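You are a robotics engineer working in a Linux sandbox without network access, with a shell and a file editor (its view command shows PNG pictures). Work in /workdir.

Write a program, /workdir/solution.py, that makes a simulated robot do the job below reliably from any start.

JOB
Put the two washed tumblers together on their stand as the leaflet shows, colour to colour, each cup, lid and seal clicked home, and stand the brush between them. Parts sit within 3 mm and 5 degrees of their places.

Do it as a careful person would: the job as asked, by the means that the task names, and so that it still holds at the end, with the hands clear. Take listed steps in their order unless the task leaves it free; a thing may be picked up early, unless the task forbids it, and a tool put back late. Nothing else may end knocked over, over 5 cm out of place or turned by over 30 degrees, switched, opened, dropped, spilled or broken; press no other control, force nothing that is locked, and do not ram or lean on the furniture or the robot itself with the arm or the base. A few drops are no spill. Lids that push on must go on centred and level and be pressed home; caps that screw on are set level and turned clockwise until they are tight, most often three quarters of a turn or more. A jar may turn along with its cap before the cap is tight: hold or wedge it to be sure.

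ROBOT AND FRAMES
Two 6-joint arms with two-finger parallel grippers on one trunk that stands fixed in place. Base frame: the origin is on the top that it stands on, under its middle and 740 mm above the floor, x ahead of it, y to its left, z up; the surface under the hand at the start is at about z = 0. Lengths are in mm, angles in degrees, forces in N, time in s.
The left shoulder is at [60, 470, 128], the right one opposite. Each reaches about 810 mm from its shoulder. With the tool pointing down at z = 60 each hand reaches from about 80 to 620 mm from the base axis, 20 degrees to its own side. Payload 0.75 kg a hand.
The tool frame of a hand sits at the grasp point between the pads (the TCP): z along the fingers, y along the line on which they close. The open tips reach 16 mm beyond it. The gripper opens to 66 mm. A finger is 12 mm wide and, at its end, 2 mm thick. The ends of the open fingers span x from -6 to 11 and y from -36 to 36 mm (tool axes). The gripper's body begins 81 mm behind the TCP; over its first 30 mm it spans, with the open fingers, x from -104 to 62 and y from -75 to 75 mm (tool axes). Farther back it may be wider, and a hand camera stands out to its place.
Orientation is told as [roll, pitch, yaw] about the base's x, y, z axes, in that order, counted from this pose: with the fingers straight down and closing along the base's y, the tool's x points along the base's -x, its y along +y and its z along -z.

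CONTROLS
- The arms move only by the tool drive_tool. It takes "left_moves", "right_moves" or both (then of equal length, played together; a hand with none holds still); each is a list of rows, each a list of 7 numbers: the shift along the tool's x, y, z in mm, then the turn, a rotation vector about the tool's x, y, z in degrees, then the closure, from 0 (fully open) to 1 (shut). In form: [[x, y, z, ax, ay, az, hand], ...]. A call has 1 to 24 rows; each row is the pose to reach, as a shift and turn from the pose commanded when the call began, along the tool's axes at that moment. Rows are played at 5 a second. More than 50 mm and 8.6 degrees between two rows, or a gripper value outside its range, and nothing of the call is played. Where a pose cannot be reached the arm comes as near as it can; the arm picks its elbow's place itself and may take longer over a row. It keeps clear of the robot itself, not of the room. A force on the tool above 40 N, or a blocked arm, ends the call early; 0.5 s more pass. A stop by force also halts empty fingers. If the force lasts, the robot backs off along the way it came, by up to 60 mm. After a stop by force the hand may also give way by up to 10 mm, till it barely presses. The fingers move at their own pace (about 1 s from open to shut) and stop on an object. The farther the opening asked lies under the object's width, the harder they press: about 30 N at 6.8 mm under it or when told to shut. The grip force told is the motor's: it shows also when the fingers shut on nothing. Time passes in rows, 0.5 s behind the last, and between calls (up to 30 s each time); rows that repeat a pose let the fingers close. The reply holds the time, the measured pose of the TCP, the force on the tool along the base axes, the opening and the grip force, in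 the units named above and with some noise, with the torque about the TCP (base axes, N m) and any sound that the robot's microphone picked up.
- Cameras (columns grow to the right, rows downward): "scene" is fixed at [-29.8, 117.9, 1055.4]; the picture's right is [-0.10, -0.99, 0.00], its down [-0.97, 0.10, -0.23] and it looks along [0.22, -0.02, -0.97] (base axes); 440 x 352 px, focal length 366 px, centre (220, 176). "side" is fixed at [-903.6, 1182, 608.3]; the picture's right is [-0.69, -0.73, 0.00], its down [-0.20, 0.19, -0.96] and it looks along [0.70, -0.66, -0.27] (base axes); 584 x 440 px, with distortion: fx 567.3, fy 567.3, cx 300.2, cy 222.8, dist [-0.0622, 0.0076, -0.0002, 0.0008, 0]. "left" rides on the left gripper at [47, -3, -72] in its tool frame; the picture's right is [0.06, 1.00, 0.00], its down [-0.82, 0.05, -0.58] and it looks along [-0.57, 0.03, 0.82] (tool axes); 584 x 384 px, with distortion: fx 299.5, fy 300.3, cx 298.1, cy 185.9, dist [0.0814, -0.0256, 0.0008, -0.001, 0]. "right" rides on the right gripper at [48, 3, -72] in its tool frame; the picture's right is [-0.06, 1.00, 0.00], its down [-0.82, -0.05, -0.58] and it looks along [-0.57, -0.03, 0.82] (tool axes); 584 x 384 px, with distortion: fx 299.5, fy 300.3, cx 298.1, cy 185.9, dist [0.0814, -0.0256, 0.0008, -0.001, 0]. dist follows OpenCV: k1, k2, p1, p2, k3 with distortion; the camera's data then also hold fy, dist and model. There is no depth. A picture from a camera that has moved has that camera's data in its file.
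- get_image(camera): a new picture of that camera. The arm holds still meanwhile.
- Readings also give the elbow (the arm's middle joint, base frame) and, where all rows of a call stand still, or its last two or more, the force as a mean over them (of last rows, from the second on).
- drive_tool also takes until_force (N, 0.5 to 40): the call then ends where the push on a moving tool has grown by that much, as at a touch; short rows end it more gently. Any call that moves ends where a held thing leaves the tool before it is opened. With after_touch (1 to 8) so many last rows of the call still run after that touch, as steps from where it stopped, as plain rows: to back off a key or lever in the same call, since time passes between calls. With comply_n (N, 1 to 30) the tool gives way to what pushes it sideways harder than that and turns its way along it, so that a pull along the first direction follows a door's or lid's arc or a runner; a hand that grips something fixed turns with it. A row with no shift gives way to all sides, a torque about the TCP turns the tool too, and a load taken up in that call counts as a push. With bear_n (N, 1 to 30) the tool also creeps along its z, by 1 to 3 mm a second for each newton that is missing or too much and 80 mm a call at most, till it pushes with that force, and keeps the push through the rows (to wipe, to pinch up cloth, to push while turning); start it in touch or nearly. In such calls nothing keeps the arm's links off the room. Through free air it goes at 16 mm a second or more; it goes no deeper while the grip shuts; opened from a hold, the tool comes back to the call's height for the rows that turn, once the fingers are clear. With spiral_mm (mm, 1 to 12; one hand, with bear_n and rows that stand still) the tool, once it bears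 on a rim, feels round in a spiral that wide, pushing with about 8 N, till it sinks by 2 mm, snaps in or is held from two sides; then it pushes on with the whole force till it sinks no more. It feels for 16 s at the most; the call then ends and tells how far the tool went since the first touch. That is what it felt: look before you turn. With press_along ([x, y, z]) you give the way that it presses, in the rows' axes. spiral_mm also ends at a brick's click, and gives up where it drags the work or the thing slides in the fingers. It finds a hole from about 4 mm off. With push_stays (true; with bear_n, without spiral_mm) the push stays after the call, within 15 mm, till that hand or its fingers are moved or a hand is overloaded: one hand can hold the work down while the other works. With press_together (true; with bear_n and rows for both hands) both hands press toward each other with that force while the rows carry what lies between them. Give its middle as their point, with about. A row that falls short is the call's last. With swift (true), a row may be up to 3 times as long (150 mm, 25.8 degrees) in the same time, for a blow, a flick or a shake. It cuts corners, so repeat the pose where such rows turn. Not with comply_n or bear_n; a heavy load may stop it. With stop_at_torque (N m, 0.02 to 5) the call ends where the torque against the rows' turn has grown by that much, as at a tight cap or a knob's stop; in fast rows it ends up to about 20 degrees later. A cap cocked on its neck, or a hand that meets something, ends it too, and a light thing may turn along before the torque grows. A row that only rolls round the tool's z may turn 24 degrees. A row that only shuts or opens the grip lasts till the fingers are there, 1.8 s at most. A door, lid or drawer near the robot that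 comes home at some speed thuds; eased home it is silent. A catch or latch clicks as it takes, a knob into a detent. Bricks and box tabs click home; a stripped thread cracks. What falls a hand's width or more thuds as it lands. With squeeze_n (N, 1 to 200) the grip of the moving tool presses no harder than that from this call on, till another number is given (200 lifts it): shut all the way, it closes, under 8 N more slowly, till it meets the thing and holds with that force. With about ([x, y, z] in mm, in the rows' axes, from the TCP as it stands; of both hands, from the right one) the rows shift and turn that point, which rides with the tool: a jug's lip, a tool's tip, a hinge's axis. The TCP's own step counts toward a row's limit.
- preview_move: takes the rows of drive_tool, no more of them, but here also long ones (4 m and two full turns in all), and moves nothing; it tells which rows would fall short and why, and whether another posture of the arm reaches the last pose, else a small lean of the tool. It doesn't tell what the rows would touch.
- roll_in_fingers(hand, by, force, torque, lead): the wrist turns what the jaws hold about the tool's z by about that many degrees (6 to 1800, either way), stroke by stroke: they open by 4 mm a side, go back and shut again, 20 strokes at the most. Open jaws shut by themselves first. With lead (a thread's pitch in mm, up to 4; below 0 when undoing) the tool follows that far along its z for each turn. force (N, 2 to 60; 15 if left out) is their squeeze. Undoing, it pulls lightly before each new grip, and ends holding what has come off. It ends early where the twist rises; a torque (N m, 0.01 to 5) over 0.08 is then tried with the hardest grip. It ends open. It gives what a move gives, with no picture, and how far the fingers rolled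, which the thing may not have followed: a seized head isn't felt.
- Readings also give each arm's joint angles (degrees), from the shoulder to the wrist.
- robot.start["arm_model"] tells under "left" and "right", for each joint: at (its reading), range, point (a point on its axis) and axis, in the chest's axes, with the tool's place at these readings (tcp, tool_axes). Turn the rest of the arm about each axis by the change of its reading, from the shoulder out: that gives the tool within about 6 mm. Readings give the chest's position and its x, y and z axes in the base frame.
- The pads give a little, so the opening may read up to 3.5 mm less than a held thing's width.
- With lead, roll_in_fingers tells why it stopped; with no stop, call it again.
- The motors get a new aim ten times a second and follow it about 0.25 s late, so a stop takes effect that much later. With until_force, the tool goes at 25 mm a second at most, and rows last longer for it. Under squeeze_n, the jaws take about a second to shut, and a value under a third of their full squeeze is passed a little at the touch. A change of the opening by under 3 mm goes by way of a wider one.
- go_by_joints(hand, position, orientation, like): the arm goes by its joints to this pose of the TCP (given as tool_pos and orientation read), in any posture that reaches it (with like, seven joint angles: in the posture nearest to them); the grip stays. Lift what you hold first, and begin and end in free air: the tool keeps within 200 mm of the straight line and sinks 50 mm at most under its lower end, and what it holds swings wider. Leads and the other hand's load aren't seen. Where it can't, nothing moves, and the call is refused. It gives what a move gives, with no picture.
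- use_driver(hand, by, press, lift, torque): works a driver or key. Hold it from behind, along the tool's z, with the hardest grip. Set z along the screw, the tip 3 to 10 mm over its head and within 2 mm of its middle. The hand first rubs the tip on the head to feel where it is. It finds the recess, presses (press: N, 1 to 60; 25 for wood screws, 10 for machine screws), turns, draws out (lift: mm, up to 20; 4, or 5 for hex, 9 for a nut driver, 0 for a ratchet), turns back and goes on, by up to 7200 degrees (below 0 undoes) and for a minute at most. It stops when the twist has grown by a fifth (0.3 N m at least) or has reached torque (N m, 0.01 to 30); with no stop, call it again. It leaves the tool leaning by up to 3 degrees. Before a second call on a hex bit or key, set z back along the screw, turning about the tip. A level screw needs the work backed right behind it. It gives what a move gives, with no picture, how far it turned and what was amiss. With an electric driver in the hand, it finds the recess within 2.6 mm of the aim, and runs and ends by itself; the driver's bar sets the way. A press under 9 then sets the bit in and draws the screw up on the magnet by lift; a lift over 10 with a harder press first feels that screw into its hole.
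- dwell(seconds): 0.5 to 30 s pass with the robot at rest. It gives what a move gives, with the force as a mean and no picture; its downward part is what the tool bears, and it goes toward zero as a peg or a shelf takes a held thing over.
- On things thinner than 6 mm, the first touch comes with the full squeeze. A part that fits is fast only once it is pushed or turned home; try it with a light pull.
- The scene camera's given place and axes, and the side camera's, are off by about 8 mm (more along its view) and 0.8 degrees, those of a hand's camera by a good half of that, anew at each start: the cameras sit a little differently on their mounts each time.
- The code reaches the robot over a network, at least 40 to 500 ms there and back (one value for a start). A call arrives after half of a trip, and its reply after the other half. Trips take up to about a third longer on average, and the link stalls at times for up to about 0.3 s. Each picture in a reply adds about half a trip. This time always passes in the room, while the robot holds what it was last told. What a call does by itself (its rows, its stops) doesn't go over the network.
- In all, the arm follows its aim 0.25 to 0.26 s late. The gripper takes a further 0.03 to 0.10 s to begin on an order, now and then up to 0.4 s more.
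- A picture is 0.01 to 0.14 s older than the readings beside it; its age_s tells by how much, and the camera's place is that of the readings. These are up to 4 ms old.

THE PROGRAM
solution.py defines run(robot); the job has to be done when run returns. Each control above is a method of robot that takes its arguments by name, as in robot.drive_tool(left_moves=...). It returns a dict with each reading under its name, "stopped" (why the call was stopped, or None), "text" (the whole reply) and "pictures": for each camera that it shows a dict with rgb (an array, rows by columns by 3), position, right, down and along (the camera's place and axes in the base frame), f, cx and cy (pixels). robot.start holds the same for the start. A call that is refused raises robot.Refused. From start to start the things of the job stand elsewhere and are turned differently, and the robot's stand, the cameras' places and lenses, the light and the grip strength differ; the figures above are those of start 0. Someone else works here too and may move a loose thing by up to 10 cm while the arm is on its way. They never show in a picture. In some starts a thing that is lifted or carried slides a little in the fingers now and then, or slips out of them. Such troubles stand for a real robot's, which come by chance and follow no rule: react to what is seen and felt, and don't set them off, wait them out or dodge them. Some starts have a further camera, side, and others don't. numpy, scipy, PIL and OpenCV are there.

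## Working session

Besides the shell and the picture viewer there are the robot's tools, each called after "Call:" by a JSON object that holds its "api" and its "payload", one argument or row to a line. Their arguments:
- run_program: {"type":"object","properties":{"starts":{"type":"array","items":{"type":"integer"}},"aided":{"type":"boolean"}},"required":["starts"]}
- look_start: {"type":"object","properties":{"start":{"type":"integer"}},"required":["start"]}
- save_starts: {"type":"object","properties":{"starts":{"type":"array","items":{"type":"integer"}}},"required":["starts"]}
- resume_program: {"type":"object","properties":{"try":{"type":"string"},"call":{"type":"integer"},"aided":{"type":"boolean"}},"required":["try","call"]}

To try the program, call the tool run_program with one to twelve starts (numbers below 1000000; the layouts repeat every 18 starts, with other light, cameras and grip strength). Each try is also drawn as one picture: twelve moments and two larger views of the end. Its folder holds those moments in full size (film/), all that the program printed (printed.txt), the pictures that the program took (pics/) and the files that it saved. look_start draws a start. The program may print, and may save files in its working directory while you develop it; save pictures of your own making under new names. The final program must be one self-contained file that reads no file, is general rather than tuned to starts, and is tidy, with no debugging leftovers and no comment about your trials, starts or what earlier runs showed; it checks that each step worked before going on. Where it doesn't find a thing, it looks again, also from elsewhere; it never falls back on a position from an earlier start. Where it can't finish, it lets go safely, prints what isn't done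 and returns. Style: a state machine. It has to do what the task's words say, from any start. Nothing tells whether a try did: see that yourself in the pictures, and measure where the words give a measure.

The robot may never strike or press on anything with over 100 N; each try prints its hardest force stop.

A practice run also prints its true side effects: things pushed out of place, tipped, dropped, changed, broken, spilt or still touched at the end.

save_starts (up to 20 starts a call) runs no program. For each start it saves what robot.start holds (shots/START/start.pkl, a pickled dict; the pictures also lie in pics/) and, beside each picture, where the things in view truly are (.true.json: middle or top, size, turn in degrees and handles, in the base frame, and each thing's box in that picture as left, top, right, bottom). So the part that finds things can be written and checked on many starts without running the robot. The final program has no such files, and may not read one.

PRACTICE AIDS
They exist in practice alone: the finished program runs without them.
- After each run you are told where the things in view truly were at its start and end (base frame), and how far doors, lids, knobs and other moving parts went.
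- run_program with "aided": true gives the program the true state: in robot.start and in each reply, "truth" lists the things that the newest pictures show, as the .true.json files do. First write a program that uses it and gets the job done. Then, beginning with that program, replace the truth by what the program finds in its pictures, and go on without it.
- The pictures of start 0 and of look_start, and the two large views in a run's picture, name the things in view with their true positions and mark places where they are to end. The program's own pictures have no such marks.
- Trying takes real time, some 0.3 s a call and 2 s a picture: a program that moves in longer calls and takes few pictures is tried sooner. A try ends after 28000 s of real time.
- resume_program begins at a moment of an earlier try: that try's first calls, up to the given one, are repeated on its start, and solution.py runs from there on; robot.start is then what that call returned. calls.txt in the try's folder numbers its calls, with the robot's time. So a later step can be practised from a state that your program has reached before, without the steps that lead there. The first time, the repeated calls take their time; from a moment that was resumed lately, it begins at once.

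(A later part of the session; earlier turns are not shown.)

```bash
cd /workdir; cat dev/ends.py; cat dev/instr.py
```

```text
"""end offsets of all parts from their places, from the last truth in the log (aided runs)"""
import pickle,sys,numpy as np
def tr(r):
    t=r.get('truth'); return {} if t is None else {x['name']:x for x in (t['things'] if isinstance(t,dict) else t)}
for run in sys.argv[1:]:
    T={}
    for n,k,kw,r in pickle.load(open(run+'/log.pkl','rb')): T.update(tr(r))
    s=T['tumbler stand']; a=np.radians(s['yaw']); R=np.array([[np.cos(a),-np.sin(a)],[np.sin(a),np.cos(a)]]); out=[]
    for n,t in T.items():
        at=(0,31.4) if 'brush' in n else (-56,-5.9) if 'teal' in n else (56,-5.9) if 'orange' in n else None
        if at:
            e=R.T@(np.array(t['centre'][:2])-s['centre'][:2])-at
            if 'brush' in n or n.endswith('straw') or np.hypot(*e)>1.5: out.append(f"{n[0]}{n.split()[-1]} {np.round(e,1).tolist()} |{np.hypot(*e):.1f}| t{t['tilt']}")
    print(run[5:],'  '.join(sorted(out)))


# ======== dev instrumentation ========
import pickle,time,io,os,zlib
np.set_printoptions(precision=2,suppress=True,linewidth=200)
TRUTH={'stand':'tumbler stand','leaflet':'leaflet','brush':'straw brush'}
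for _c in COLOURS:
    for _k,_n in dict(boot='silicone boot',cup='tumbler',lid='tumbler lid',seal='straw seal',straw='straw').items(): TRUTH[f'{_c} {_k}']=f'{_c} {_n}'
_NS=globals()
class _P(pickle.Pickler):
    def persistent_id(s,o):
        if isinstance(o,type) and _NS.get(o.__name__) is o and o.__module__==_NS['__name__']: return ('cls',o.__name__)
        if isinstance(o,_Spy): return ('robot',)
class _Spy:
    def __init__(s,robot): s._r=robot; s.start=robot.start; s.Refused=robot.Refused; s.n=0; s.clock=0; s.truth={}; s.log=[]; s.note(robot.start)
    def note(s,r):
        s.clock=r.get('clock',s.clock)
        if 'truth' in r:
            t=r['truth']; s.truth={x['name']:x for x in (t['things'] if isinstance(t,dict) else t)}
    def __getattr__(s,k):
        f=getattr(s._r,k)
        def g(**kw):
            s.n+=1; r=f(**kw); s.note(r); s.log.append((s.n,k,kw,{a:b for a,b in r.items() if a!='pictures'}))
            if k!='get_image':
                side='left' if 'left_moves' in kw or kw.get('hand')=='left' else 'right'; job=s.job; ex=''
                if job.part and TRUTH[job.part.name] in s.truth:
                    t=s.truth[TRUTH[job.part.name]]; ex=f"true {[int(v) for v in t['centre']]} t{t['tilt']}"
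                    if job.arm and job.arm.held and job.arm.side==side and _ST['state'] in('aim','insert','release'):
                        ex+=f' rel {_rel(job,s)}'
                if _ST['state'] in LOUD or r['stopped'] or r.get('heard'):
                    _log(f'      #{s.n} t{s.clock:.0f} {side[0]} z{r[side+"_tool_pos"][2]:.1f} F{r[side+"_contact_force"]} w{r[side+"_grip_width"]} {ex} {r["stopped"] or ""} {str(r.get("heard","")).upper()}')
            elif r.get('heard'): _log('      HEARD in picture',r['heard'])
            return r
        return g
_ST={'n':0,'state':''}
_F=open('log.txt','w')
_print=print
def _log(*a): _print(*a,file=_F,flush=True)
def print(*a):
    import sys,traceback
    if sys.exc_info()[0] not in(None,Trouble): a+=(traceback.format_exc(),)
    _log('!!',*a); _print(f'[{_ST["spy"].n} {_ST["state"]}]',*a)
def _bottom(t,h):
    return np.array(t['centre'])
def _rel(job,spy):
    """true middle of the part relative to its true place"""
    p=job.part; sup=job.planner.support(p); a,b=spy.truth.get(TRUTH[p.name]),spy.truth.get(TRUTH[sup.name])
    if not(a and b): return ''
    if sup.kind=='stand': at=np.array(b['centre'])*[1,1,0]+turn(2,b['yaw'])@(RING_AT[p.colour] if p.colour else TUBE_AT)
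    else: at=np.array(b['centre'])+UP*(HANDLING[p.kind].seat-sup.shape.height/2)
    return np.round(np.array(a['centre'])-UP*p.shape.height/2-at).astype(int).tolist()
def _snap(job,name,extra=None):
    b=io.BytesIO(); _P(b).dump((job,extra)); open(name,'wb').write(zlib.compress(b.getvalue(),1))
def overlay(scene,arm,data,fits,scale=1,label=''):
    im=cv2.resize(data['rgb'][::-1,::-1,::-1],None,fx=scale,fy=scale,interpolation=cv2.INTER_CUBIC).copy(); view=scene.view(arm); W=arm.lens.size-1
    cs,_=cv2.findContours(view.mask[::-1,::-1].copy(),cv2.RETR_LIST,cv2.CHAIN_APPROX_SIMPLE); cv2.drawContours(im,[(c*scale).astype(np.int32) for c in cs],-1,(90,90,0),1)
    for t in scene.things:
        if not t.known: continue
        pts,_,_,sh=view.edges(t,t.frame())
        if not len(pts): continue
        u=(W-arm.lens.project(apply(inverse(view.camera)@t.frame(),pts))+.5)*scale-.5; f=fits.get(t); col=(255,0,255) if f else (0,0,255) if t.missed else (0,255,255)
        for p in u: cv2.circle(im,tuple(np.round(p*16).astype(int).tolist()),8,col,-1,cv2.LINE_AA,4)
        cv2.putText(im,t.kind[:3]+(f' {f.edge*100:.0f}/{f.paint*100:.0f}/{f.shown*100:.0f}' if f else ''),tuple(np.clip(u.min(0)-[0,3],[0,10],None).astype(int).tolist()),0,.38,(0,255,0),1,cv2.LINE_AA)
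    if scene.leaflet.frame is not None:
        f=apply(inverse(view.camera),scene.leaflet.face()[[0,1,3,2]])
        for a,b in zip(f,np.roll(f,1,0)):
            P=np.linspace(a,b,40); P=P[P[:,2]>30]
            for p in (W-arm.lens.project(P))*scale: cv2.circle(im,tuple(np.clip(p,-99,9999).astype(int).tolist()),1,(255,255,0),-1)
    cv2.putText(im,label,(4,im.shape[0]-5),0,.45,(0,255,255),1,cv2.LINE_AA)
    return im
def _short(t): return t.colour[:1]+t.kind[:3]
def run(robot):
    spy=_ST['spy']=_Spy(robot); job=spy.job=Job(spy); st=_ST; t00=time.process_time(); first=dict(spy.truth)
    shoot,study,survey=Scene.shoot,Scene.study,Scene.survey
    def myshoot(scene,arm,data=None):
        shot=shoot(scene,arm,data); st['n']+=1; shot.n=st['n']
        _snap(job,f'look_{shot.n:03d}.pkz',(arm.side,shot.data,(),{},spy.truth)); return shot
    def mystudy(scene,shot,*a):
        t0=time.process_time(); fits=study(scene,shot,*a); dt=time.process_time()-t0; n=shot.n; arm=shot.arm
        cv2.imwrite(f'ov_{n:03d}.jpg',overlay(scene,arm,shot.data,fits,1,f'{n} {arm.side} {st["state"]} {job.part.name if job.part else ""}'),[1,92])
        out=[]
        for t in scene.things:
            if t in fits or (t.known and t.missed):
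                e=np.round(t.middle()-spy.truth[TRUTH[t.name]]['centre']).astype(int).tolist() if TRUTH[t.name] in spy.truth else ''
                out.append(f'{_short(t)}:'+(f'{fits[t].score*100:.0f}' if t in fits else 'MISS')+str(e).replace(' ',''))
        if out or st['state']!='survey': _log(f'    look {n} {arm.side} {dt:.1f}s',' '.join(out))
        return fits
    Scene.shoot,Scene.study=myshoot,mystudy
    add=Hunt.add
    def myadd(h,shot):
        t0=time.process_time(); add(h,shot); tr=spy.truth.get(TRUTH[h.part.name]); st_=spy.truth.get('tumbler stand'); out=[]; best=h.best()
        for l in h.leads[:3]+([best] if best and not any(best is l for l in h.leads[:3]) else []):
            out.append(f"{'*' if l is best else ''}{np.round(h.middle(l)).astype(int).tolist()} t{angle_between(l.frame[:3,2],UP):.0f}{'p' if l.propped else ''} s{l.support:.0f} c{l.clear}{'' if h.possible(l) else ' X'}")
        _log(f'    HUNT {shot.n} {shot.arm.side} {time.process_time()-t0:.0f}s true {tr and [round(v) for v in tr["centre"]]} t{tr and tr["tilt"]} |',' | '.join(out))
    Hunt.add=myadd
    adopt=Hunt.adopt
    def myadopt(h,lead):
        adopt(h,lead); t=h.part; scene=h.scene; tr=spy.truth.get(TRUTH[t.name]); st_=spy.truth.get('tumbler stand')
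        for shot in h.shots[-3:]:
            scene.recall(shot); cv2.imwrite(f'ov_{shot.n:03d}.jpg',overlay(scene,shot.arm,shot.data,{},1,f'{shot.n} {shot.arm.side} hunt {t.name}'),[1,92])
        e=tr and st_ and f"err {np.round(t.middle()-tr['centre']-(scene.stand.middle()-st_['centre'])*[1,1,0])} true z{tr['centre'][2]} t{tr['tilt']}"
        _log(f'    ADOPTED {t.name} at {np.round(t.middle())} tilt {angle_between(t.frame()[:3,2],UP):.0f} {e}')
    Hunt.adopt=myadopt
    def wrap(name):
        f=getattr(Job,name)
        def g(s):
            st['state']=name; ex=''
            if name=='approach': ex=f'{s.arm.side} lean {s.plan.lean} tips {s.plan.tips} cost {s.plan.cost:.0f} spot {None if s.plan.spot is None else s.plan.spot[:2,3]}'
            if name in('release','insert') and s.arm.held:
                fr=s.arm.frame()@s.part.local; ex=f"est {fr[:3,3]-s.destination()[0][:3,3]} axis {np.degrees(fr[:2,2])} true {_rel(s,spy)}"
            if name in('lift','tighten'): ex=f"pad off {apply(s.arm.frame(),PAD)-apply(s.pick_frames()[0],PAD)}"
            if name=='choose' and s.part and s.planner.seated(s.part): ex=f'true {_rel(s,spy)} home {s.part in s.home} doubted {[p.name for p in s.doubted]}'
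            if name in('choose','prepare','gauge','finish') and s.part and s.part.kind in RODS and s.planner.seated(s.part):
                ex+=' LEAN '+' '.join(f"{_short(p)} {angle_between(p.frame()[:3,2],UP):.1f}+-{np.linalg.norm(p.unsure_lean()):.1f} true {spy.truth.get(TRUTH[p.name],{}).get('tilt')}" for p in s.parts if p is s.part or name=='finish' and p.kind in RODS)
            _log(f'  [{spy.n} t{spy.clock:.0f}] {name} {s.part.name if s.part else ""} {ex}')
            return f(s)
        g.__name__=name; setattr(Job,name,g)
    for name in STATES:
        if hasattr(Job,name): wrap(name)
    try: job.run()
    finally:
        pickle.dump(spy.log,open('log.pkl','wb')); _snap(job,'end.pkz'); print('cpu',round(time.process_time()-t00),'clock',spy.clock,'looks',st['n'])
STATES='survey choose search hunt prepare approach grasp tighten straighten lift carry aim insert release check gauge recover withdraw let_go inspect finish'.split()
LOUD=('insert','grasp','release','tighten','aim','lift','straighten')
```

```bash
cd /workdir && cat src/h_job.py
```

```text
# ----------------------------------------------------------------- the job

# Poses to look at the table from: degrees toward the middle, mm from the shoulder, lean.
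SURVEY = ((0, 230, -15), (28, 230, -15), (52, 280, -8), (72, 260, -12))
SWEEP = [(swing, *stance) for swing in (-25, 0, 20, 40, 60, 80, 100) for stance in ((215, -20), (350, -2))]
TRIES, MOST_TROUBLES = 16, 150


def lookout(arm, swing, distance, lean):
    heading = swing * -np.sign(SHOULDER[arm.side][1])
    return pose(SHOULDER[arm.side] * [1, 1, 0] + turn(2, heading) @ [distance, 0, 250], leaning(heading, lean))


class Job:
    """The state machine. Each state does one step and returns the next state; any trouble leads to recover."""

    def __init__(self, robot):
        self.link = Link(robot)
        self.scene = Scene(self.link)
        self.planner = Planner(self.scene)
        self.parts = list(self.scene.parts.values())        # in the leaflet's order
        self.home = set()           # parts that sit in their place, clicked if they click
        self.doubted = set()        # parts that had clicked and may have popped out again
        self.tries = dict.fromkeys(self.parts, 0)
        self.retouched = dict.fromkeys(self.parts, 0)       # grips in a row on a seated part that did not help
        self.inspections = self.setbacks = self.troubles = 0
        self.part, (self.watcher, self.arm) = self.parts[0], self.scene.arms.values()
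        self.plan = self.hover = self.facing = self.origin = None

    def run(self):
        state = self.survey
        while state and self.troubles < 2 * MOST_TROUBLES:
            try:
                state = state()
            except Exception as trouble:        # whatever it is, the hands are not to stop in the middle of the work
                print(f'{state.__name__} ({self.part.name}): {trouble}')
                self.troubles += 1
                state = self.recover
        undone = [part.name for part in self.parts if part not in self.home]
        print('Not done: ' + ', '.join(undone) if undone else 'All parts are in their places.')

    # -- getting about

    def travel(self, arm, frame):
        goal, other = arm.solve(frame), self.scene.other(arm)
        if goal is None:
            raise Trouble(f'the {arm.side} hand cannot reach its goal')
        legs = self.planner.route(arm, goal)
        if legs is None:
            self.park(other)
            legs = self.planner.route(arm, goal, thorough=True)
        if legs is None:
            raise Trouble(f'no clear way for the {arm.side} hand')
        arm.move(*legs)

    def park(self, arm):
        goal = arm.solve(lookout(arm, *SURVEY[0]))
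        legs = np.abs(goal - arm.q).max() > 3 and self.planner.route(arm, goal, thorough=True)
        if legs:
            arm.move(*legs)

    def make_room(self, *frames):
        """Parks the watching hand if it is near where the working hand is going."""
        room = Room(self.scene, self.scene.things, (self.watcher, self.watcher.q))
        bodies = [self.arm.body(q) for q in map(self.arm.solve, frames) if q is not None]
        if any((room.from_arm(points) - berth).min() < 28 for points, berth in bodies):
            self.park(self.watcher)

    def post(self, arms, target, watched, **wishes):
        """Brings the camera of one of the arms to where it sees the watched things; returns that arm."""
        posts = {arm: self.planner.watch_post(arm, target, watched, **wishes) for arm in arms}
        arm = min(posts, key=lambda arm: posts[arm][0])
        if posts[arm][1]:
            arm.move(*posts[arm][1])
        arm.open_wide()
        return arm

    def sweep(self, near):
        """Takes the hands over the whole table, first to where they see a place; yields each hand that arrives."""
        views = [(arm, lookout(arm, *stance)) for arm in self.scene.arms.values() for stance in SWEEP]
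        for arm, frame in sorted(views, key=lambda view: np.linalg.norm(apply(view[1], (-100, 0, 240)) - near)):
            with contextlib.suppress(Trouble):
                self.travel(arm, frame)
                arm.open_wide()
                yield arm

    def look_both(self):
        return {**self.scene.look(self.watcher), **self.scene.look(self.arm)}

    def shows(self, part):
        """Whether the part is where it is taken to be; each hand in turn goes to look."""
        for arm in sorted(self.scene.arms.values(), key=lambda arm: arm is self.arm):
            self.post([arm], part.middle(), [(part, part.frame())])
            if part in self.scene.look(arm):
                return True
        return False

    # -- the part in hand

    @property
    def handling(self):
        return HANDLING[self.part.kind]

    def pick_pose(self):
        frame = self.planner.pick_pose(self.part)
        return end_over(self.part, frame) if self.plan.reversed else frame

    def pick_frames(self):
        """The fingers' frames on the part and over it."""
        hand = self.plan.hand_on(self.pick_pose(), self.plan.heading)
        return hand, raised(hand, self.planner.rise(self.part, self.pick_pose(), self.plan.tips))

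    def take(self):
        """Books the part as held. The fingers have centred it between them."""
        arm, frame = self.arm, self.pick_pose()
        self.origin = frame, arm.frame()[:3, :3]
        off_centre = apply(inverse(arm.frame()) @ frame, UP * self.plan.tips)[1]
        arm.flange.moved_to(arm.q)
        self.part.put(arm.fingers, pose(-off_centre * arm.frame()[:3, 1]) @ frame, (1.5, .5, 1.5, 1, 1.5, 1),
                      arm.frame() @ pose(PAD))
        arm.held = self.part

    def destination(self):
        """Where the part is to go, and how deep it enters there."""
        if self.plan.spot is not None:
            return self.plan.spot, 0.
        return self.planner.seat(self.part), self.handling.entry

    def place_frame(self, height):
        """The fingers' frame that holds the part at a height over its destination."""
        seat, axis = self.destination()[0], self.facing @ self.part.local[:3, 2]
        righting = unit(np.cross(axis, seat[:3, 2])) * angle_between(axis, seat[:3, 2])
        rotation = step_pose(np.r_[0, 0, 0, righting])[:3, :3] @ self.facing
        return pose(seat[:3, 3] + UP * height, rotation) @ pose(-self.part.local[:3, 3])

    def way_down(self):
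        """The fingers' frames over the destination, in it and at its mouth."""
        entry = self.destination()[1]
        return [self.place_frame(height) for height in (entry + HOVER - 4, 0, entry + 5)]

    def watch(self, unsure):
        """Posts the other hand where it sees the part go in, looking across the direction that is unsure."""
        seat, entry = self.destination()
        watched = [(self.part, raised(seat, entry + 5))]
        if self.plan.spot is None:
            watched.append((self.planner.support(self.part), self.planner.support(self.part).frame()))
        busy = [q for q in map(self.arm.solve, self.way_down()) if q is not None]
        self.post([self.watcher], seat[:3, 3] + UP * entry, watched, busy=busy, shunned=[unsure, -unsure])

    def sight(self):
        return self.destination()[0][:3, 3] - self.watcher.camera.frame()[:3, 3]

    def lean(self):
        """The lean at which the fingers now hold the part upright."""
        return np.degrees(np.arctan2(-self.part.local[0, 2], -self.part.local[2, 2]))

    def measure(self):
        """Measures the part in the fingers and its destination with both cameras."""
        expected = self.destination()[0]
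        if self.part not in self.look_both() or not self.holding():
            raise Trouble('it does not show in the fingers')
        if self.scene.stand.lost() or np.linalg.norm((self.destination()[0] - expected)[:3, 3]) > 12:
            raise Trouble('the stand is not where it was')
        if abs(self.lean() - self.plan.lean) > 8:
            raise Trouble('it has swung in the fingers')

    def height(self):
        return self.arm.frame()[2] @ self.part.local[:, 3] - self.destination()[0][2, 3]

    def holding(self):
        return -5 < self.arm.width - self.handling.widths[self.plan.tips] < 2.5

    def off_seat(self, part):
        """How far the part's foot, or its middle, is beside its place."""
        point = part.shape.middle * (part.parent is None)
        return np.hypot(*(apply(part.frame(), point) - self.planner.seat(part)[:3, 3])[:2])

    def in_seat(self, part):
        off = apply(inverse(self.planner.seat(part)), part.middle()) - part.shape.middle
        tilt = angle_between(part.frame()[:3, 2], UP)
        upright = tilt < 7 or part.kind == 'straw' and tilt > 173
        return upright and np.hypot(*off[:2]) < (8 if part.kind in RODS else 4) and abs(off[2]) < 5

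    @staticmethod
    def askew(rod):
        return angle_between(rod.frame()[:3, 2], UP) > 1.8

    def has_entered(self):
        """Whether a rod's foot is in its hole: one that meets the rim swings aside with hardly any force."""
        self.part.loosen(self.part.spread((.3, .1, .3, .3, 1.5, .3)))
        seen = self.part in self.scene.look(self.watcher)
        if not seen:
            self.watch(self.sight())
            seen = self.part in self.scene.look(self.watcher)
        return seen and self.off_seat(self.part) < 5

    def lodge(self, part):
        """Takes the part to sit in its seat, within the play that it has there. A rod may lean about its hole."""
        handling, seat = HANDLING[part.kind], self.planner.seat(part)
        play = .1 if part in self.home and handling.press else handling.play
        tilt, pivot = (2.5, raised(seat, handling.entry - 15)) if part.kind in RODS else (.1, None)
        part.put(self.planner.support(part), seat, (play, play, play / 2, tilt, tilt, 0), pivot)
        part.fast = part.kind not in RODS

    def lose(self, part):
        """Takes the part to have fallen, unless it carries another."""
        if not any(other.rests_on(part) for other in self.parts):
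            self.scene.lose(part)
            self.home.discard(part)
            self.doubted.discard(part)

    def jostle(self):
        """A hand has been at work on the stand, which may have shifted, as may the parts in their seats."""
        self.scene.stand.loosen(self.scene.stand.spread((.7, .7, 0, 0, 0, .4)))
        for part in self.parts:
            if self.planner.seated(part) and part.colour == self.part.colour:
                self.lodge(part)

    def listen(self):
        """Books what was heard. A pop does not tell which joint came apart; the lowest is the weakest."""
        while self.link.sounds:
            joints = [p for p in self.parts if HANDLING[p.kind].press and self.part.colour in (p.colour, '')]
            if self.link.sounds.pop(0) == 'pop':
                self.doubt(joints)
                continue
            for part in sorted(joints, key=lambda part: part is not self.part):
                if part not in self.home and self.off_seat(part) < 8:
                    self.home.add(part)
                    self.doubted.discard(part)
                    self.retouched[part] = 0
                    break

    def doubt(self, parts):
        """Marks the first of these parts that is home to be pressed once more."""
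        for part in parts:
            if part in self.home and HANDLING[part.kind].press and self.retouched[part] < 2:
                self.home.remove(part)
                self.doubted.add(part)
                return

    def bear(self, limit):
        """Bears down harder step by step, till a click, till the part gives way or up to the limit."""
        arm = self.arm
        rest, top = arm.aim, arm.frame()[2, 3]
        for force in np.arange(3, limit + 1, 3):
            self.listen()
            if self.part in self.home or arm.frame()[2, 3] < top - 2.5:
                break
            arm.push(rest, force)
        self.listen()

    # -- states

    def survey(self):
        scene = self.scene
        shots = [scene.shoot(arm, self.link.robot.start['pictures'][side]) for side, arm in scene.arms.items()]
        scene.find_leaflet(shots)
        for arm in scene.arms.values():
            for stance in SURVEY[::-1]:
                with contextlib.suppress(Trouble):
                    self.travel(arm, lookout(arm, *stance))
                    shots.append(scene.shoot(arm))
        scene.survey(shots)
        return self.choose

    def choose(self):
        """Takes up the first part that is not home and has something to go into."""
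        self.listen()
        if self.troubles >= MOST_TROUBLES:
            return self.finish
        for part in self.parts:
            support = self.planner.support(part)
            ready = support is self.scene.stand or self.planner.seated(support)
            if part not in self.home and self.tries[part] < TRIES and ready:
                self.part, self.setbacks = part, 0
                self.tries[part] += 1
                if self.scene.stand.lost() or part.lost() and not part.stray:
                    return self.search
                if part.stray:
                    return self.hunt
                return self.check if self.planner.seated(part) and not self.handling.press else self.prepare
        return self.inspect

    def search(self):
        """Looks all over the table for the stand, or for a part that stands elsewhere."""
        wanted = self.scene.stand if self.scene.stand.lost() else self.part
        for arm in self.sweep(wanted.middle()):
            self.scene.look(arm)
            if not wanted.lost():
                return self.choose
        wanted.stray = wanted is self.part
        self.tries[self.part] += 2
        raise Trouble(f'the {wanted.name} is nowhere to be seen')

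    def hunt(self):
        """Looks for a fallen part till views from several sides agree on how it lies. Mostly a strong lead ends it."""
        part, arms = self.part, self.scene.arms.values()
        hunt = Hunt(self.scene, part, self.planner.seat(part))
        sweep, places = self.sweep(part.middle()), list(hunt.perches)
        enough = hunt.STRONG if self.tries[part] % 4 else np.inf
        for arm in arms:
            hunt.add(self.scene.shoot(arm))
        while (lead := hunt.best()) is None or not hunt.visited(lead) or lead.support < enough:
            if lead and not hunt.visited(lead) and len(hunt.visits) < 40:
                hunt.suppose(lead)
                place = part.middle()
                arm = self.post(arms, place, [(part, part.frame())], shunned=hunt.sights(place), close=True)
                hunt.visits.append((place, arm.camera_at(arm.frame())[:3, 3]))
            elif places:
                place = places.pop()
                arm = self.post(arms, place, [(part, pose(place - part.shape.middle))])
            elif (arm := next(sweep, None)) is None:
                break
            hunt.add(self.scene.shoot(arm))
        if lead is None:
            self.tries[part] += 3
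            raise Trouble('it is nowhere to be seen')
        hunt.adopt(lead)
        if not self.in_seat(part):
            return self.prepare
        self.lodge(part)
        return self.check

    def prepare(self):
        """Plans the grip. The more often a part has been tried, the nearer the hand may come to what is beside it."""
        part, graze = self.part, np.clip(2 * (self.tries[self.part] - 3), 0, 8)
        self.plan = self.planner.regrip(part, self.arm) if self.planner.seated(part) else self.planner.plan(part, graze)
        if self.plan is None:
            part.stray = part.parent is None
            raise Trouble('no hand can take it to its place')
        self.arm, self.watcher = self.plan.arm, self.scene.other(self.plan.arm)
        self.hover = self.pick_frames()[1]
        self.make_room(*self.pick_frames())
        return self.approach

    def approach(self):
        """Hovers over the part and makes sure that it is still there."""
        arm, part, expected, axis = self.arm, self.part, self.part.middle(), self.part.frame()[:3, 2]
        if abs(arm.width - self.plan.opening(part)) > 2:
            arm.set_fingers(self.plan.opening(part))
        self.travel(arm, self.hover)
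        if part not in self.scene.look(arm) and (part.missed if part.stray else not self.planner.seated(part)):
            part.missed = True
            raise Trouble('it is not where it was')
        as_planned = np.linalg.norm(part.middle() - expected) < 12 and angle_between(part.frame()[:3, 2], axis) < 10
        return self.grasp if as_planned else self.choose

    def grasp(self):
        arm, part, (goal, over) = self.arm, self.part, self.pick_frames()
        arm.settle(raised(over, 6 - HOVER), PAD, 1.)
        arm.settle(goal, PAD, 1.5 + self.plan.graze / 2)
        arm.set_fingers(0)
        if not self.holding():
            arm.set_fingers(self.plan.opening(part))
            self.lose(part)
            raise Trouble('the fingers did not close on it')
        if not self.planner.seated(part):
            return self.lift
        return self.straighten if part.kind in RODS else self.tighten

    def tighten(self):
        """Presses a part home that sits in its seat but has not clicked, or may have popped out."""
        arm, part = self.arm, self.part
        self.bear(self.handling.press)
        arm.relax()
        arm.set_fingers(self.plan.opening(part))
        arm.glide(self.pick_frames()[1], ease=6)
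        self.listen()
        if part in self.doubted:
            self.retouched[part] += 1
            self.doubted.remove(part)
            self.home.add(part)
            self.doubt(sorted((p for p in self.parts if p.colour == part.colour or p.kind == 'cup'),
                              key=lambda p: (self.retouched[p], p.colour != part.colour)))
        self.jostle()
        return self.choose

    def straighten(self):
        """Stands a rod upright that leans in its hole."""
        self.take()
        self.facing = self.origin[1]
        self.hover = self.way_down()[0]
        self.arm.settle(self.place_frame(6), self.part.local[:3, 3], .7)
        return self.insert

    def lift(self):
        self.take()
        self.hover = raised(self.arm.frame(), HOVER + 12)
        self.arm.glide(self.hover, ease=6)
        return self.carry

    def carry(self):
        """Brings the part over its destination. A rod may swing between the pads, so it is watched along their line."""
        arm, part, (seat, entry) = self.arm, self.part, self.destination()
        self.plan.lean = self.lean()
        if seat is self.origin[0]:
            self.facing = self.origin[1]
        else:
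            heading = self.planner.best_heading(Room(self.scene), part, self.plan, seat, entry + HOVER)[1]
            if heading is None:
                raise Trouble('the hand has no room at its place')
            self.facing = self.plan.hand_on(seat, heading)[:3, :3]
        frames = self.way_down()
        self.make_room(*frames)
        self.travel(arm, frames[0])
        self.hover = frames[0]
        if self.setbacks % 3 == 2:
            self.watch(self.sight())
        else:
            self.watch(np.cross(self.facing[:, 1], UP) if part.kind in RODS else UP)
        return self.aim

    def aim(self):
        """Brings the part just over its destination, measuring both on the way."""
        part, entry = self.part, self.destination()[1]
        part.loosen(part.spread((1.5, .3, 1.5, .5, 2.5, .5)))
        self.measure()
        self.arm.glide(self.place_frame(entry + 10))
        if part.kind in RODS:
            self.watch(self.sight())
        self.measure()
        self.arm.settle(self.place_frame(entry + 4), part.local[:3, 3], .7)
        return self.insert

    def insert(self):
        """Lowers the part until it clicks or rests on something."""
        arm, part, (seat, entry) = self.arm, self.part, self.destination()
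        press = self.handling.press * (self.plan.spot is None)
        deep_enough, too_deep = (min(entry - 3, 6), -5) if entry else (np.inf, -ROD_HEIGHT)
        moving, entered = True, False
        while moving and part not in self.home and self.height() > too_deep:
            before = self.height()
            if not 12 < before < entry - 7:
                arm.creep(part.local[:3, 3], seat[:3, 3] + UP * (before - 4.5))
            elif entered or part.kind not in RODS or (entered := self.has_entered()):
                arm.glide(self.place_frame(max(before - 40, 7)), pace=12, learn=False)
            else:
                raise Trouble('it has slid past its hole')
            self.listen()
            if before - self.height() < 1.5:
                self.bear(press if press and self.height() < deep_enough else 6 * (self.height() > 2))
                moving = before - self.height() > 2.5
        if part not in self.home and self.height() > deep_enough:
            raise Trouble('it does not go in')
        return self.release

    def release(self):
        arm, part, seat = self.arm, self.part, self.destination()[0]
        self.hover = raised(arm.frame(), self.planner.rise(part, seat, self.plan.tips))
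        arm.held = None
        if self.plan.spot is None:
            self.lodge(part)
            self.jostle()
        else:
            part.put(None, seat, self.scene.room_to_be(part, 3, 2))
        arm.relax()
        arm.set_fingers(self.plan.opening(part))
        arm.glide(self.hover, ease=6)
        return self.check

    def check(self):
        """Sees that the part is where it was let go. One that does not click is home once it is seen in its seat."""
        part = self.part
        self.listen()
        seen = part in self.look_both() or part in self.home or self.shows(part)
        if not seen:
            self.lose(part)
            raise Trouble('it does not show where it was let go')
        if self.planner.seated(part) and part.kind == 'brush' and self.off_seat(part) > 8:
            part.put(None, part.frame(), self.scene.room_to_be(part, 3, 2))
            raise Trouble('it stands beside its tube')
        if self.planner.seated(part) and part.kind in RODS:
            return self.gauge
        if self.planner.seated(part) and not self.handling.press:
            self.home.add(part)
        return self.choose

    def gauge(self):
        """Looks at a rod from as many sides as it takes to know whether it stands upright in its hole."""
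        part, top, sights = self.part, apply(self.part.frame(), UP * 140), []
        while np.linalg.norm(unsure := part.unsure_lean()) > .6 and len(sights) < 3:
            arm = self.post(self.scene.arms.values(), top, [(part, part.frame())], shunned=[unsure, -unsure, *sights])
            self.scene.look(arm)
            sights.append(top - arm.camera.frame()[:3, 3])
        if not self.askew(part):
            self.home.add(part)
            return self.choose
        self.tries[part] += 3
        return self.prepare if self.tries[part] < TRIES else self.choose

    def recover(self):
        """After a trouble: tries again with the part in hand, puts it back, or starts anew."""
        arm, part = self.arm, self.part
        if arm.held and not self.holding():
            self.lose(part)
            arm.held, self.setbacks = None, 0
        self.setbacks += 1
        if not arm.held:
            return self.withdraw if self.setbacks < 3 else self.choose
        if self.setbacks > 7:
            return self.let_go
        if self.setbacks > 4:
            self.plan.spot = self.origin[0]
        return self.withdraw

    def withdraw(self):
        """Goes straight up from where the hand was at work, as far as the arm reaches."""
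        arm = self.arm
        if arm.closure == 1 and not arm.held:
            arm.set_fingers(self.handling.opening)
        if self.hover is not None:
            off = (self.hover - arm.frame())[:3, 3]
            goal = next(filter(arm.straight, (raised(arm.frame(), off[2] * share) for share in (1, .7, .4))), None)
            if off[2] > 3 and np.hypot(*off[:2]) < 30 and goal is not None:
                arm.glide(goal, ease=6)
        return self.carry if arm.held else self.choose

    def let_go(self):
        """The last resort: lowers the part onto what is below it, and opens the fingers there."""
        arm, part = self.arm, self.part
        arm.held, self.hover, self.setbacks = None, arm.frame(), 0
        top = np.inf
        while arm.frame()[2, 3] < top - 4 and arm.straight(raised(arm.frame(), -12)):
            top = arm.frame()[2, 3]
            arm.glide(raised(arm.frame(), -12), learn=False)
        arm.relax()
        self.lose(part)
        arm.set_fingers(Arm.OPEN)
        return self.withdraw

    def inspect(self):
        """Looks at the finished work from both sides, and goes back to what is amiss."""
        self.inspections += 1
        if self.inspections > 3 or not self.home:
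            return self.finish
        seen, rods = set(), [part for part in self.parts if part in self.home and part.kind in RODS]
        for rod in rods:
            self.lodge(rod)
        for arm in self.scene.arms.values():
            self.post([arm], self.scene.stand.middle() + UP * 70, [(part, part.frame()) for part in self.home])
            seen |= set(self.scene.look(arm))
        amiss = [part for part in self.parts[::-1] if part in self.home - seen and part.missed and not self.shows(part)]
        for part in amiss:
            self.lose(part)
        askew = set(filter(self.askew, rods))
        self.home -= askew
        return self.choose if amiss or askew or self.link.sounds else self.finish

    def finish(self):
        for arm in self.scene.arms.values():
            with contextlib.suppress(Trouble):
                self.park(arm)


def run(robot):
    Job(robot).run()
```

```bash
cd /workdir && grep -n -i "straw" src/*.py | cut -c1-200; sed -n '/look 1[0-9][0-9]/,$p' runs/034_start124/log.txt | head -0; grep -n "t662\] prepare brush" runs/034_start124/log.txt
```

```text
src/a_geometry.py:7:a rod (straw or brush) to gauge and, if it leans, to straighten, and any trouble to recover.
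src/b_shapes.py:131:    'straw': ([(0, 0), (4, 0), (4, 170), (0, 170)], '.c..', ()),
src/b_shapes.py:136:         'straw': (90,), 'brush': (90,)}        # the tilts at which a thing can rest on the table
src/b_shapes.py:151:    return Shape(turned(kind, colour), ends=[(colour[0], 0, -1), (colour[0], 170, 1)] if kind == 'straw' else ())
src/f_scene.py:5:RODS = ('straw', 'brush')
src/f_scene.py:93:                      for kind in ('boot', 'cup', 'lid', 'seal', 'straw', 'brush')
src/f_scene.py:154:        self.rest = self.rest_bars(*(self.parts['straw', colour] for colour in COLOURS))
src/f_scene.py:158:        """Points along the two bars of the rest, across which the straws lie side by side."""
src/g_plan.py:23:    'straw': Handling('seal', -105.6, 124.6, 150, dict.fromkeys((150, 158, 120, 85, 50, 20, 3), 8), 28., .7),
src/g_plan.py:50:    reversed: bool = False      # a straw is taken by its other end
src/g_plan.py:149:        if part.kind == 'straw':
src/g_plan.py:157:        """The part and what sits on it, but for a straw that stands out of it."""
src/g_plan.py:205:        """Whether to take a straw by its other end. If it can be, the end that lies beside the bristles goes up."""
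src/g_plan.py:207:        if part.kind != 'straw' or frame[2, 2] > .8:
src/h_job.py:183:        upright = tilt < 7 or part.kind == 'straw' and tilt > 173
540:  [457 t662] prepare brush  LEAN bru 4.3+-0.5 true 4
```

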